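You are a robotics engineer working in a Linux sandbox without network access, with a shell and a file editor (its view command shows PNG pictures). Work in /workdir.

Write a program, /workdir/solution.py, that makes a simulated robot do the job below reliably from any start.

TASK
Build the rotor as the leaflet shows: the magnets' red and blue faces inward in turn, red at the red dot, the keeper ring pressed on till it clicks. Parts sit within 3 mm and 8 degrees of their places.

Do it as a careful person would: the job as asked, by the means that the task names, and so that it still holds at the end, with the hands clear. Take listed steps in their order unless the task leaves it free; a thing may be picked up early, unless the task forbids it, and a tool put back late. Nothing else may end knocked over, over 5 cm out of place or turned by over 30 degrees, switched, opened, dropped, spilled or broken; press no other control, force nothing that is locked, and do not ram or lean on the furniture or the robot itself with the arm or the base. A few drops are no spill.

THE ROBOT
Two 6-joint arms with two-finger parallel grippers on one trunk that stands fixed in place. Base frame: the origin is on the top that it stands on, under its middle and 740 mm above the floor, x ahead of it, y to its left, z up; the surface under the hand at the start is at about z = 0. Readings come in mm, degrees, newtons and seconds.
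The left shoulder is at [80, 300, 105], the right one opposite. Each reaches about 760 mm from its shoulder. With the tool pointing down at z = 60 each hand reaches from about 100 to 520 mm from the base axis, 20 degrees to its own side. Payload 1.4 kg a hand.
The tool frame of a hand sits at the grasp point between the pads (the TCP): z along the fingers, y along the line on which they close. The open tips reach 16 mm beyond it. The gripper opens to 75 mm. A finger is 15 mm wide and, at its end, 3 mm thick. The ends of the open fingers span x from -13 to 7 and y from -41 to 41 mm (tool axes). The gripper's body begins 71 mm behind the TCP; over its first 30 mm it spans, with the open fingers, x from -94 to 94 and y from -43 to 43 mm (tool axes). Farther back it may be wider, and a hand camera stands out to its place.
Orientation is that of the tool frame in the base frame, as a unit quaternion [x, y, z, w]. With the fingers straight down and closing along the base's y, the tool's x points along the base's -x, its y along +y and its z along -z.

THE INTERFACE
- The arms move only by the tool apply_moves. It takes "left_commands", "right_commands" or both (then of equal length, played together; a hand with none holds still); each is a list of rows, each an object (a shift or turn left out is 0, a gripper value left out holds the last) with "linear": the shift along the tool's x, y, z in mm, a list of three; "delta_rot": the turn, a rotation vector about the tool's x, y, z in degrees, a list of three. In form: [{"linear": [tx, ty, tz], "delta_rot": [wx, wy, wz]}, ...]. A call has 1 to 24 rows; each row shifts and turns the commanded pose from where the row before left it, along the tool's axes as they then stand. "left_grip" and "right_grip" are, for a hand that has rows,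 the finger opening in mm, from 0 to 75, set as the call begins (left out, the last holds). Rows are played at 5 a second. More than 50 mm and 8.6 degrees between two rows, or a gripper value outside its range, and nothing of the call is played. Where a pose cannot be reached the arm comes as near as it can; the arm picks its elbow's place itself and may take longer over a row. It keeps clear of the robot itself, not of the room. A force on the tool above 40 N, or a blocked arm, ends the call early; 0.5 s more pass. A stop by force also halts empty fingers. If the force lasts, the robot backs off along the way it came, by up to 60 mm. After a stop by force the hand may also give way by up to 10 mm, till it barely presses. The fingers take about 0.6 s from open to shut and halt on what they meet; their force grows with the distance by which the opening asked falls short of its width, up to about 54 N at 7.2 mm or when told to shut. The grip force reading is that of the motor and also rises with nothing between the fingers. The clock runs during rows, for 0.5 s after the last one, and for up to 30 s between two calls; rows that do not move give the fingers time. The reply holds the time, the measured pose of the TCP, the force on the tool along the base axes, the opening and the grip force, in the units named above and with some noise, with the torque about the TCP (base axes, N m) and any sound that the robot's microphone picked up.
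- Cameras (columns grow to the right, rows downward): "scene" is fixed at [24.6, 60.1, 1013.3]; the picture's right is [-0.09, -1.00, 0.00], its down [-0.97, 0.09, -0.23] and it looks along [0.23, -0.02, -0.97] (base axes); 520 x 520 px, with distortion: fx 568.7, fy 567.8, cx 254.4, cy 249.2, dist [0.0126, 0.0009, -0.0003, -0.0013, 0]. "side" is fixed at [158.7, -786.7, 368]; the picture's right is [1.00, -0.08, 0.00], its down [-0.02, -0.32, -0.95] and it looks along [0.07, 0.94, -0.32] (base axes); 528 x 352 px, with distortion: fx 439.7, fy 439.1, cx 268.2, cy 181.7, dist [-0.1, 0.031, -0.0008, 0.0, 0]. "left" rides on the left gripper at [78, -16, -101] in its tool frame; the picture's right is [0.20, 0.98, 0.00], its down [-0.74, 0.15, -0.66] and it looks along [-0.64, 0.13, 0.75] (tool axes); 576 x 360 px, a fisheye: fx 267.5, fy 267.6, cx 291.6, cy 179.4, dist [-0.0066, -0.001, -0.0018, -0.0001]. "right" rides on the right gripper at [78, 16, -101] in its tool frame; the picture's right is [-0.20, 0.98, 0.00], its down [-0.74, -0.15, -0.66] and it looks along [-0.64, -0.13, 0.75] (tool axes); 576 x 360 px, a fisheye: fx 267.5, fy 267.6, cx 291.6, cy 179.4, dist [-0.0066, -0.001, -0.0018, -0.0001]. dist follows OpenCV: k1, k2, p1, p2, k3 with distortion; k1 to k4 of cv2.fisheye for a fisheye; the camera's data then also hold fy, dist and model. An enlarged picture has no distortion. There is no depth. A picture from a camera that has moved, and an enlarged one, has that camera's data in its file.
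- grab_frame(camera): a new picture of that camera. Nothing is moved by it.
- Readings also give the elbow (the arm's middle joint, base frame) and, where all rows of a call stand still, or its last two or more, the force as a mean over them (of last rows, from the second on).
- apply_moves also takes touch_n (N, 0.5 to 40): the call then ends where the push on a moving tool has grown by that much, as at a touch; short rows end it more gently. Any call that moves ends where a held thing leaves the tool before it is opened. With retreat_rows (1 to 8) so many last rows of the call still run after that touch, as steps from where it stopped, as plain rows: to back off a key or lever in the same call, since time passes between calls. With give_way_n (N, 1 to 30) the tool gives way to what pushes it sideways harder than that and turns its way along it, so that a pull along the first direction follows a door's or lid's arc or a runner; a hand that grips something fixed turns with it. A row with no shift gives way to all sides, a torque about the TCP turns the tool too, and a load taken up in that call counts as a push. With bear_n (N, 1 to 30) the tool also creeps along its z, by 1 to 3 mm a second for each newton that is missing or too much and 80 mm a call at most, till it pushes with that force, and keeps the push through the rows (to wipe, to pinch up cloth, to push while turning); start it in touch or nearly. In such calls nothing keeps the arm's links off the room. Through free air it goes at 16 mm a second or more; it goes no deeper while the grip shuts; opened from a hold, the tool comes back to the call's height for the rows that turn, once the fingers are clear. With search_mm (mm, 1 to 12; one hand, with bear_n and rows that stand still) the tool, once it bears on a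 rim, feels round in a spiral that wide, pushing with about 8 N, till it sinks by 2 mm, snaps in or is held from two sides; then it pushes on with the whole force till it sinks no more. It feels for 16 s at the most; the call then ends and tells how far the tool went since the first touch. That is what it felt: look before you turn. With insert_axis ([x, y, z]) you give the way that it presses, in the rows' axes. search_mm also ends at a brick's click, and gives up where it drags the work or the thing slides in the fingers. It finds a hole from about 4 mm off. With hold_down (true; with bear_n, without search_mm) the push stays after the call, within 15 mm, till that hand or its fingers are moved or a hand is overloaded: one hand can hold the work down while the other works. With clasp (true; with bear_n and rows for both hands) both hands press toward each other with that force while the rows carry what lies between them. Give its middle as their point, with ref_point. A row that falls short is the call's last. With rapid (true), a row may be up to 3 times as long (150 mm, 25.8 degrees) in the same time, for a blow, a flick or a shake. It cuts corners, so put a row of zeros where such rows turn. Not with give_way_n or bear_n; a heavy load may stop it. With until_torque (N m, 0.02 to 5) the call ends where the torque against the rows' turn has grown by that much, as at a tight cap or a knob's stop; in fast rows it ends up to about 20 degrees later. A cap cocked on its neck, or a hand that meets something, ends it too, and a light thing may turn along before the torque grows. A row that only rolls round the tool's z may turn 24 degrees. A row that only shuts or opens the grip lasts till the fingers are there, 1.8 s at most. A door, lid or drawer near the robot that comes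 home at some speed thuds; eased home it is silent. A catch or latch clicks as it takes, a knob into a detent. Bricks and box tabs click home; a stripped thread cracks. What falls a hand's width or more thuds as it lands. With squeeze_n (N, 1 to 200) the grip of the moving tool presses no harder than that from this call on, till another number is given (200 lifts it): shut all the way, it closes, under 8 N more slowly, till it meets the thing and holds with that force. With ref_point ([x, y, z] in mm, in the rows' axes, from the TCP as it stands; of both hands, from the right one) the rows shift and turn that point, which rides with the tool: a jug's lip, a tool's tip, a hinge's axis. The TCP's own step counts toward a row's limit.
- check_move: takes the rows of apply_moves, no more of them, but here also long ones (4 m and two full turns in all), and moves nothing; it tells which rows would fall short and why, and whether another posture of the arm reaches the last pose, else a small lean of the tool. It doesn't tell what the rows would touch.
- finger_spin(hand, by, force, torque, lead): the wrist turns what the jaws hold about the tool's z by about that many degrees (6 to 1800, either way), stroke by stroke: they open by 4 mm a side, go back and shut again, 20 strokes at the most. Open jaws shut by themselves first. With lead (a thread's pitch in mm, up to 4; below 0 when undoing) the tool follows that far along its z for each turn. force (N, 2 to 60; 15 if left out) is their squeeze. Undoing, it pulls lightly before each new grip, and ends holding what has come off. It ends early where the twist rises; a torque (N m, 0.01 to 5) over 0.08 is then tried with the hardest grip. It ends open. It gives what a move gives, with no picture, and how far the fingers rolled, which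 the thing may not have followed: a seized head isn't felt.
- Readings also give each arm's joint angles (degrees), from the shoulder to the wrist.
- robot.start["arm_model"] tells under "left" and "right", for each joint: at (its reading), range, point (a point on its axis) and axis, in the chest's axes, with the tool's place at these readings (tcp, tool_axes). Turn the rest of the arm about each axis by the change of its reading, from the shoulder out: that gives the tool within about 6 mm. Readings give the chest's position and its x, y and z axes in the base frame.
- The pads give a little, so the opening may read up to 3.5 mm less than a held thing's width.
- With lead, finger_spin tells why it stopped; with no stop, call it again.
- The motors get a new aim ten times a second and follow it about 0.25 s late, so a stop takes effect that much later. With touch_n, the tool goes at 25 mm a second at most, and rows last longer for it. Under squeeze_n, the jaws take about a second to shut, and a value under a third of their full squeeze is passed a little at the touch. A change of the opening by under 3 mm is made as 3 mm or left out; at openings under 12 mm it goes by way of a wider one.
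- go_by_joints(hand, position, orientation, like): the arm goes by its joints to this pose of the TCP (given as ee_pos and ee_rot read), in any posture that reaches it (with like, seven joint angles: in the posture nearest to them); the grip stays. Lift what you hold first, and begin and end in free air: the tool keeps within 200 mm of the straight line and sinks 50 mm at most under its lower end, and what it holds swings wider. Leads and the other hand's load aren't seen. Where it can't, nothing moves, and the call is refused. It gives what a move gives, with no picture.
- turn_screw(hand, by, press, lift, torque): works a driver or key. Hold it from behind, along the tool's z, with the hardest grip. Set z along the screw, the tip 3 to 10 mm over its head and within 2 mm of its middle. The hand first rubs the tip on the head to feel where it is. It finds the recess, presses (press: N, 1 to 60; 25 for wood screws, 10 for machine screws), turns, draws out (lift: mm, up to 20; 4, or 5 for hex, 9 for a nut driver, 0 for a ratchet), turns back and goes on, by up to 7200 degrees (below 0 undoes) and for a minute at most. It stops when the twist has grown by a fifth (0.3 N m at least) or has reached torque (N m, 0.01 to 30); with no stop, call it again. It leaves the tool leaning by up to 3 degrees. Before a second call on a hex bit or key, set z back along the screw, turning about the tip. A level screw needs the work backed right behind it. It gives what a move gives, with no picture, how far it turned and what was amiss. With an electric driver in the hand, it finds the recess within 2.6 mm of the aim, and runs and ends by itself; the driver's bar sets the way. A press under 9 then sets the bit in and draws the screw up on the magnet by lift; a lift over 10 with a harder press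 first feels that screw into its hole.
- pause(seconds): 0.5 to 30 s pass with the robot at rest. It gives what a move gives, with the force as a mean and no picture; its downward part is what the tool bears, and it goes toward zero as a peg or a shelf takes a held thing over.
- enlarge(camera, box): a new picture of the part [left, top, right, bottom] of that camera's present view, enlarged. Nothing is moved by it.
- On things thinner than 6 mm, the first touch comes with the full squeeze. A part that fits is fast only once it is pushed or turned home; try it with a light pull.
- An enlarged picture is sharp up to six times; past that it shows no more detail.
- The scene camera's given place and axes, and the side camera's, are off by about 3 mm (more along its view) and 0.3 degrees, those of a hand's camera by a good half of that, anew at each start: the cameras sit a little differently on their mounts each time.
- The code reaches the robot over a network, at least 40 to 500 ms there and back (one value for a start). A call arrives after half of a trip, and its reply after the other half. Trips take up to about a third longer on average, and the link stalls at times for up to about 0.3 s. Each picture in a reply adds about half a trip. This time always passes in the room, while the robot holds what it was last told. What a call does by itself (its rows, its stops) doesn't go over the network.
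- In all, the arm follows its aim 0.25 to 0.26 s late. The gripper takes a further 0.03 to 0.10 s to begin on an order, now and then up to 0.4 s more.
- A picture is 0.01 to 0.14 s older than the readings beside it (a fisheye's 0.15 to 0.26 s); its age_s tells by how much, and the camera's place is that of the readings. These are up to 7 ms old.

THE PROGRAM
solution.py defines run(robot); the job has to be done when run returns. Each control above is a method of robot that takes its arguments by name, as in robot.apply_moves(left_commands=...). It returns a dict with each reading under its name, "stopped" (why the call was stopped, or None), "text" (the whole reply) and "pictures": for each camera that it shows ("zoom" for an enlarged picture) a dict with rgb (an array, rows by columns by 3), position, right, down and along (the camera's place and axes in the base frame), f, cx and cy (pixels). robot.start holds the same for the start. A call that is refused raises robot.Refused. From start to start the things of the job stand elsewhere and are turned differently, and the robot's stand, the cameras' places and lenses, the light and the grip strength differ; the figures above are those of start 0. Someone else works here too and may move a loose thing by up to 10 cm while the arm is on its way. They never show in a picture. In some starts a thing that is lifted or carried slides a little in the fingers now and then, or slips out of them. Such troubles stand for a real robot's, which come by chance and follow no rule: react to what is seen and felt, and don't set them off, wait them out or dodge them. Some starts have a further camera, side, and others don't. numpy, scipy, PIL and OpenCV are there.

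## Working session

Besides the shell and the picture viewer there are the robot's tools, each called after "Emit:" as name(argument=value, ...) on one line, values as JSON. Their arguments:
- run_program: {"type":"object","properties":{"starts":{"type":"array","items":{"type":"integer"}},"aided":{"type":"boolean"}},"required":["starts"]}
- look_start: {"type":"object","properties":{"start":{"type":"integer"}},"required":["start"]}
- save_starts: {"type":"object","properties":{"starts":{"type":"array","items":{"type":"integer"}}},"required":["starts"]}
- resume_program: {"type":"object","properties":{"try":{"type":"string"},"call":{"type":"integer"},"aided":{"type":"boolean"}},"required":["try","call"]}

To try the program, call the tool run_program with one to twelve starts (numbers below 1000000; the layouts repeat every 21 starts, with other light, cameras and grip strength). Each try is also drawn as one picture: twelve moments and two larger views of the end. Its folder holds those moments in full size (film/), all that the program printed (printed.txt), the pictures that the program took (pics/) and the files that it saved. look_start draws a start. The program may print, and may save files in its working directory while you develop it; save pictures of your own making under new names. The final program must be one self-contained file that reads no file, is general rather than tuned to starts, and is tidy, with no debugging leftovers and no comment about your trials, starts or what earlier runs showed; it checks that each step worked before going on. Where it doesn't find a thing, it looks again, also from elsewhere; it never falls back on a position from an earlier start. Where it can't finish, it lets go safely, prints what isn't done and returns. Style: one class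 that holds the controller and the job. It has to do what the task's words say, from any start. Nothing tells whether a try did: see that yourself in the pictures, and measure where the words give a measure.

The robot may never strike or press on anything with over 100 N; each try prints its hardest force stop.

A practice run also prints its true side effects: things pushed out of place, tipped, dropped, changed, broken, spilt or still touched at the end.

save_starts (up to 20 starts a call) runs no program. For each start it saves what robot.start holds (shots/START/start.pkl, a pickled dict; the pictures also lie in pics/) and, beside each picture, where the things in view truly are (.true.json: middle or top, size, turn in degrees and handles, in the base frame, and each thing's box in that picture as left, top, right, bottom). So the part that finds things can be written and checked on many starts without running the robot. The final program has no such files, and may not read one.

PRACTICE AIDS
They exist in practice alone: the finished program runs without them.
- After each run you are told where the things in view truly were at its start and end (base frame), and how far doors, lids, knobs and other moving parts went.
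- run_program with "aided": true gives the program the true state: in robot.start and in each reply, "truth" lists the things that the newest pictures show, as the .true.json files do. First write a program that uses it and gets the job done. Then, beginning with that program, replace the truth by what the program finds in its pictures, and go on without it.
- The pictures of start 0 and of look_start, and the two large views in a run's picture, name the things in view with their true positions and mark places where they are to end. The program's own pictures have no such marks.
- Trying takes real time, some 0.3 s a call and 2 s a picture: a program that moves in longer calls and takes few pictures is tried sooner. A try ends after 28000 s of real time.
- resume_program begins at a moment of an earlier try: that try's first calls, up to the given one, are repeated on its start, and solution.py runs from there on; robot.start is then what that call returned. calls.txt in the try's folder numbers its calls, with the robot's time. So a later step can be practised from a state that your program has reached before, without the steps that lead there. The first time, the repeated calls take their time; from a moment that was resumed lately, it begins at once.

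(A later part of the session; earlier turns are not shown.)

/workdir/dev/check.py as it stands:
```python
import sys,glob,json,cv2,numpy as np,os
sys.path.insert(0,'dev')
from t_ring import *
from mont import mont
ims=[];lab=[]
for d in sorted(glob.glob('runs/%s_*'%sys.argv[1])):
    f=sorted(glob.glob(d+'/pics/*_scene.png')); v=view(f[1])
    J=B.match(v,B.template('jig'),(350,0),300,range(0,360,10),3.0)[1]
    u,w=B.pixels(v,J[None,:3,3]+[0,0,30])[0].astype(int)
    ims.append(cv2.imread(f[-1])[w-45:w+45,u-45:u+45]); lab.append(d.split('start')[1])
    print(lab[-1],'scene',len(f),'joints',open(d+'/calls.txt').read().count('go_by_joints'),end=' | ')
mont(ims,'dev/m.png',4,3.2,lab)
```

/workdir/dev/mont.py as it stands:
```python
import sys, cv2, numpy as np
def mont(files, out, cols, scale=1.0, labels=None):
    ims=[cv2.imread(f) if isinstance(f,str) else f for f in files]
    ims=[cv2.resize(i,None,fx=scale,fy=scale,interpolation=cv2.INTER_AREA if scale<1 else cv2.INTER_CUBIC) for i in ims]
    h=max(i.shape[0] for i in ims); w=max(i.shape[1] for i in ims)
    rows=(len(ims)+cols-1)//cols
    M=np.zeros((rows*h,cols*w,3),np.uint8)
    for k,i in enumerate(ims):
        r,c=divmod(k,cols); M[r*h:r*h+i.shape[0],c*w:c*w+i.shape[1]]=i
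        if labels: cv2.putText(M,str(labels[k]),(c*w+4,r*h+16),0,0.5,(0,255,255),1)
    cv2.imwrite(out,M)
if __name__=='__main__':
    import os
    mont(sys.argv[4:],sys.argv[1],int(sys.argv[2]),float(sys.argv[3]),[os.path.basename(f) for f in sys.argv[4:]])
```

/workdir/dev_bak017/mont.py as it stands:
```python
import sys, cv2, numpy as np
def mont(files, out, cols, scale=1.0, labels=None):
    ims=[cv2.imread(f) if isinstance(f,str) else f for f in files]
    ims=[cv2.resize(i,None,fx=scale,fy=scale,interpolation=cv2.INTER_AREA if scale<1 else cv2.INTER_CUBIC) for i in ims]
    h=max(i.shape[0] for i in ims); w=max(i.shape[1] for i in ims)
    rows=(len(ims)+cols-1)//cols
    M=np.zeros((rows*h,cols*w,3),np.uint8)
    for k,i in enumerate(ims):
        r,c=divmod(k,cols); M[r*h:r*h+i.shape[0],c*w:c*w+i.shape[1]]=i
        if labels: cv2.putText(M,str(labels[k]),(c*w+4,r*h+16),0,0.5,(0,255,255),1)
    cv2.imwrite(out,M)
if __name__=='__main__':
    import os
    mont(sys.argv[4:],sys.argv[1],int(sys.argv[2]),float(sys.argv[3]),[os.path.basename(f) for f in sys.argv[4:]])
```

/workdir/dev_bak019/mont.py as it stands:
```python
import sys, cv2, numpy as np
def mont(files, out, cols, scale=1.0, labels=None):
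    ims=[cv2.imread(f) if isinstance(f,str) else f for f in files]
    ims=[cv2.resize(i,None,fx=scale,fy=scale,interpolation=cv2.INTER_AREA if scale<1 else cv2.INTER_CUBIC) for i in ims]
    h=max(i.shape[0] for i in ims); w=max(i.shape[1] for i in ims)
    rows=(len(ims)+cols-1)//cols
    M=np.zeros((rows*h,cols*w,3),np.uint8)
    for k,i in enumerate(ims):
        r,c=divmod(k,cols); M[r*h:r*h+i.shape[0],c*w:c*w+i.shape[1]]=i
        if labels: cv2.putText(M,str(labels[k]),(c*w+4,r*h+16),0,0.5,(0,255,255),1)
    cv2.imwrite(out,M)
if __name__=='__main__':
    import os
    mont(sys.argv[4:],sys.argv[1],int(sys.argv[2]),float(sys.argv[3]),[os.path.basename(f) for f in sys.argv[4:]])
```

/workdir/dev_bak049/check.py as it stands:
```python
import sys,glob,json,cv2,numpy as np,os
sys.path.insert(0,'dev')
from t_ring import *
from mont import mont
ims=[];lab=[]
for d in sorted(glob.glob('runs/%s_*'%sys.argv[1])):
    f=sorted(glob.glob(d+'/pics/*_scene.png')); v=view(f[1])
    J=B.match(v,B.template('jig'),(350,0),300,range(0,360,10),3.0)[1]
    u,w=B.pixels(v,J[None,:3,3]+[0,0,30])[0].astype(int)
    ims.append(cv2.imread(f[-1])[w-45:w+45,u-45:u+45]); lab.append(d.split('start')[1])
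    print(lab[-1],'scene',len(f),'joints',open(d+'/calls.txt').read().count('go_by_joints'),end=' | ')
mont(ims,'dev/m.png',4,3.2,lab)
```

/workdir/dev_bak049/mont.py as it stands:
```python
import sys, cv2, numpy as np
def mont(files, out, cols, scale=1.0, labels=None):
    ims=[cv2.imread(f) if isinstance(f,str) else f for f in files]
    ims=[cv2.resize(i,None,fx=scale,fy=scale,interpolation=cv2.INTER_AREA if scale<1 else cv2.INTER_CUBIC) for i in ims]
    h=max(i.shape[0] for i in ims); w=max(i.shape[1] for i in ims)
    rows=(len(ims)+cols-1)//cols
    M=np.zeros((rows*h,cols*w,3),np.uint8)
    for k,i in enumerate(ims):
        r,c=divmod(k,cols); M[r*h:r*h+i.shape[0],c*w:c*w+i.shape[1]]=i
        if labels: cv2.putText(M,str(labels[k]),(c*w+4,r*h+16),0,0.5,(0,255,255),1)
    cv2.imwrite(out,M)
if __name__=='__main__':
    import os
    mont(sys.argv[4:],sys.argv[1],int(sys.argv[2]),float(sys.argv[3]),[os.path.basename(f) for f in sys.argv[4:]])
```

```bash
cd /workdir && python3 dev/check.py 056; echo; for d in runs/056_*; do echo -n "$(basename $d) cm $(grep -c check_move $d/calls.txt) enl $(grep -c enlarge $d/calls.txt) | "; done; python3 - <<'E'
import glob,cv2,sys
sys.path.insert(0,'dev')
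from mont import mont
ims=[];lab=[]
f=sorted(glob.glob('runs/056_start110/pics/*_zoom.png')+glob.glob('runs/056_start110/pics/*_scene.png'))[7:]
for x in f:
    ims.append(cv2.resize(cv2.imread(x),(130,130),interpolation=cv2.INTER_AREA)); lab.append('%s'%(x.split('/')[-1][:3]))
mont(ims,'dev/m2.png',10,1,lab)
E
```

```text
104 scene 6 joints 2 | 105 scene 6 joints 2 | 106 scene 6 joints 2 | 109 scene 6 joints 2 | 110 scene 8 joints 3 | 112 scene 6 joints 2 | 114 scene 6 joints 2 | 115 scene 6 joints 2 | 116 scene 6 joints 2 | 2028 scene 6 joints 2 | 3040 scene 6 joints 2 | 4014 scene 6 joints 2 | 
056_start104 cm 0 enl 53 | 056_start105 cm 0 enl 41 | 056_start106 cm 0 enl 38 | 056_start109 cm 0 enl 44 | 056_start110 cm 0 enl 52 | 056_start112 cm 0 enl 38 | 056_start114 cm 0 enl 36 | 056_start115 cm 0 enl 39 | 056_start116 cm 0 enl 44 | 056_start2028 cm 0 enl 39 | 056_start3040 cm 0 enl 43 | 056_start4014 cm 0 enl 42 | 
```

View /workdir/dev/m.png

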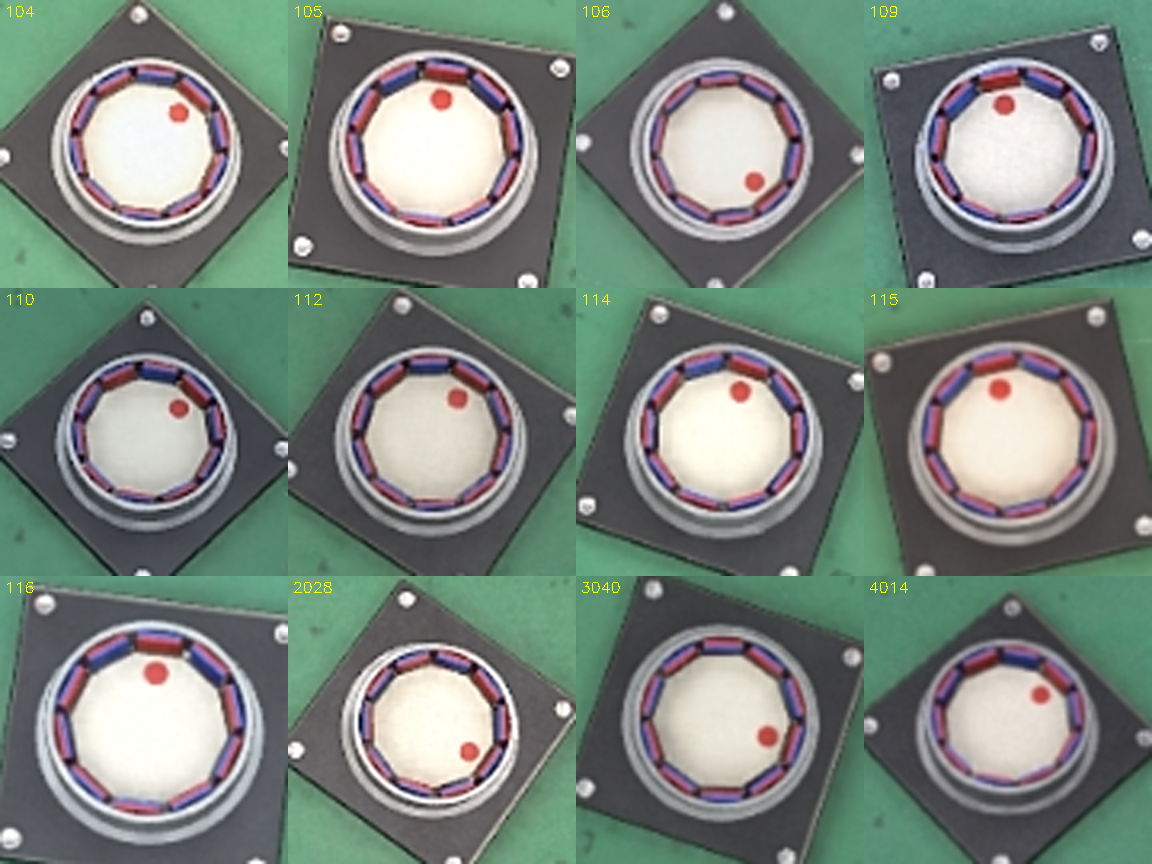

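View /workdir/dev/m2.png

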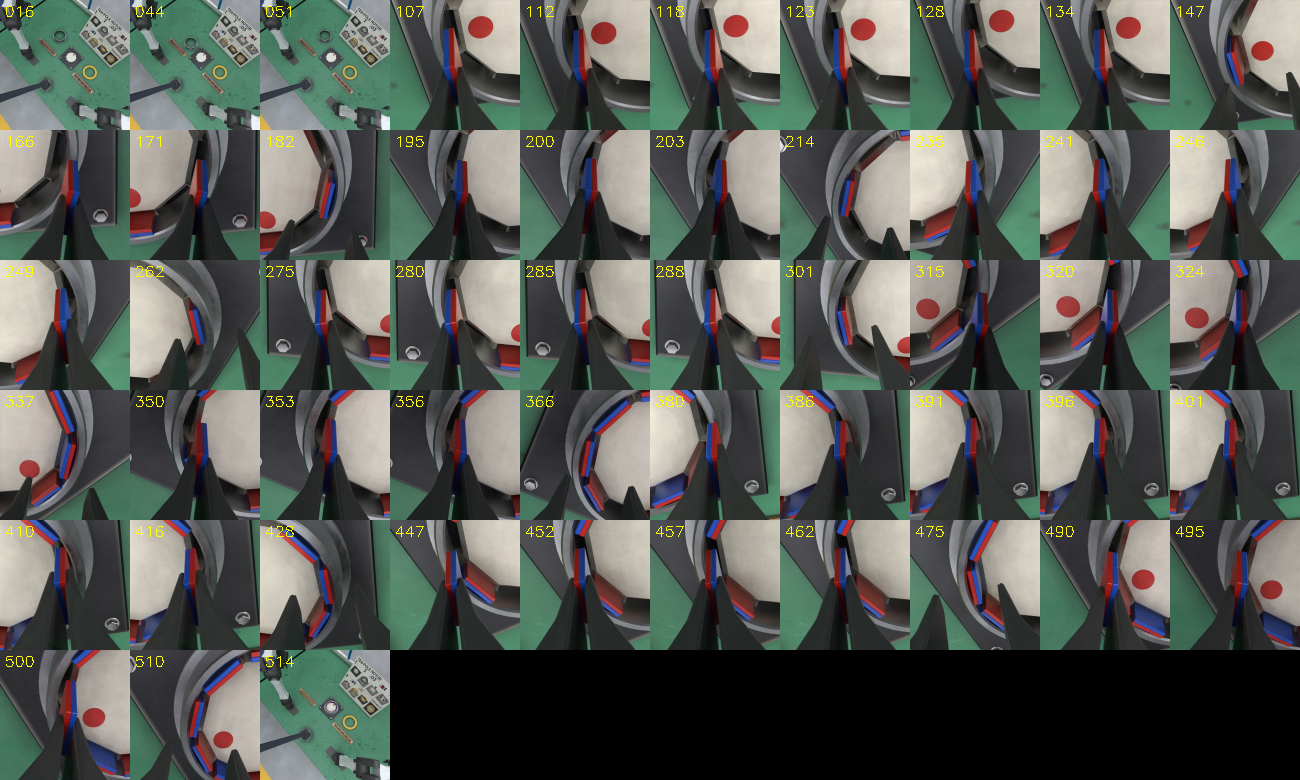

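```bash
cd /workdir && md5sum solution.py final_054.py runs/056_start110/solution.py; sed -n 16,53p runs/056_start110/calls.txt | awk '{printf "%s:%s:%s ",$1,$2,$4}'; echo; python3 - <<'E'
import glob,cv2,sys
sys.path.insert(0,'dev')
from mont import mont
ims=[];lab=[]
f=[x for x in sorted(glob.glob('runs/056_start110/pics/*.png')) if 16<=int(x.split('/')[-1][:3])<=56]
print([x.split('/')[-1] for x in f])
for x in f:
    ims.append(cv2.resize(cv2.imread(x),(400,330),interpolation=cv2.INTER_AREA)); lab.append(x.split('/')[-1][:-4])
if ims: mont(ims,'dev/m2.png',3,1,lab)
E
```

```text
7ca0ef35ac96678750fc34c6dd4dfb67  solution.py
7ca0ef35ac96678750fc34c6dd4dfb67  final_054.py
7ca0ef35ac96678750fc34c6dd4dfb67  runs/056_start110/solution.py
16:30.1:grab_frame 17:32.1:apply_moves 18:33.2:apply_moves 19:34.3:apply_moves 20:35.4:apply_moves 21:35.6:grab_frame 22:36.9:apply_moves 23:39.2:apply_moves 24:41.3:apply_moves 25:44.0:apply_moves 26:45.3:apply_moves 27:46.6:apply_moves 28:47.7:apply_moves 29:48.8:apply_moves 30:50.9:apply_moves 31:52.0:apply_moves 32:53.7:apply_moves 33:54.6:go_by_joints 34:60.1:apply_moves 35:61.4:apply_moves 36:61.6:grab_frame 37:66.9:apply_moves 38:67.1:grab_frame 39:69.6:apply_moves 40:74.0:apply_moves 41:74.1:grab_frame 42:80.6:apply_moves 43:80.8:grab_frame 44:82.8:apply_moves 45:83.9:apply_moves 46:85.0:apply_moves 47:85.2:grab_frame 48:87.7:apply_moves 49:89.8:apply_moves 50:92.6:apply_moves 51:93.9:apply_moves 52:95.2:apply_moves 53:96.3:apply_moves 
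['016_scene.png', '019_left.png', '025_left.png', '044_scene.png', '047_left.png', '051_scene.png', '054_left.png']
```

View /workdir/dev/m2.png

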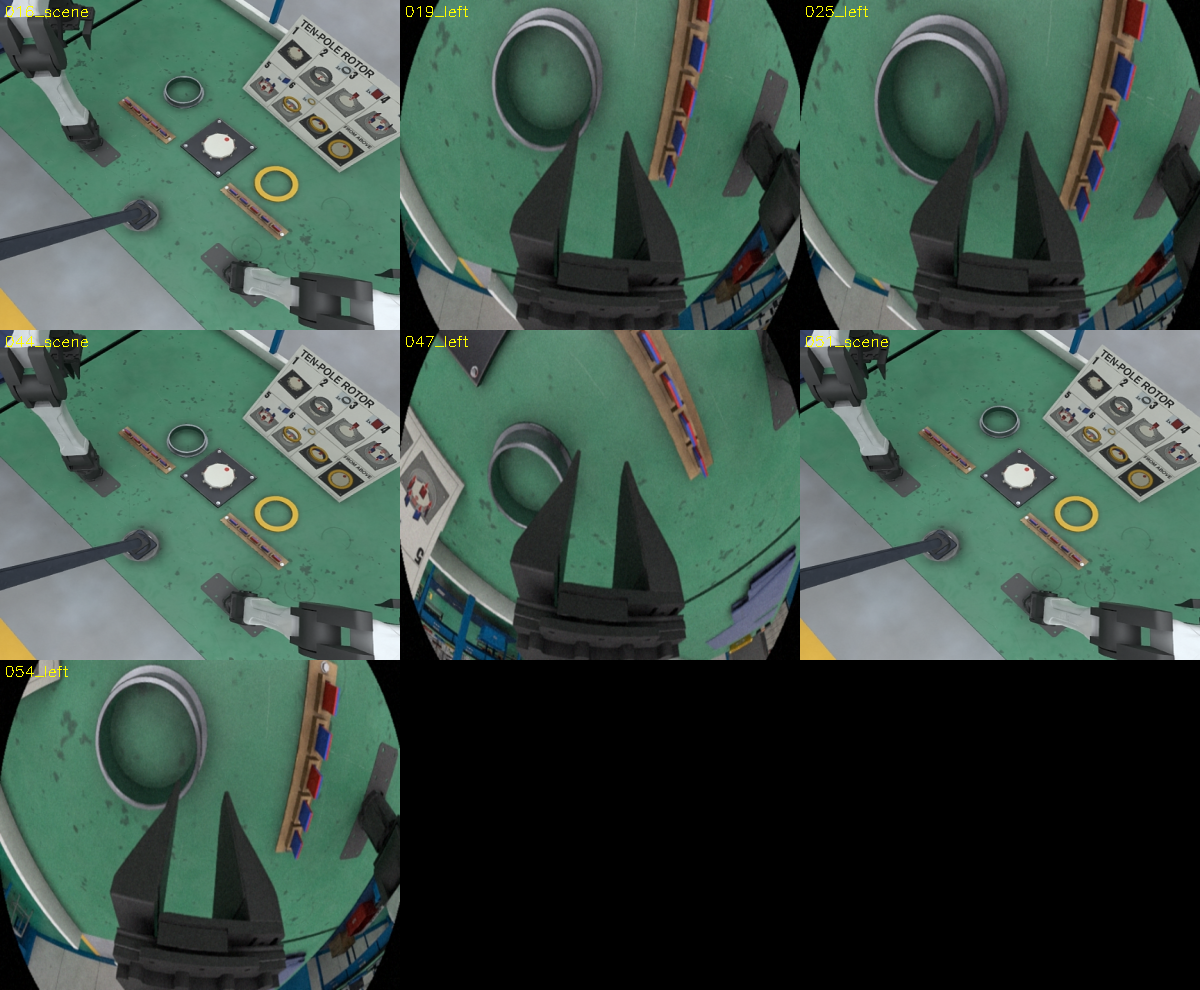

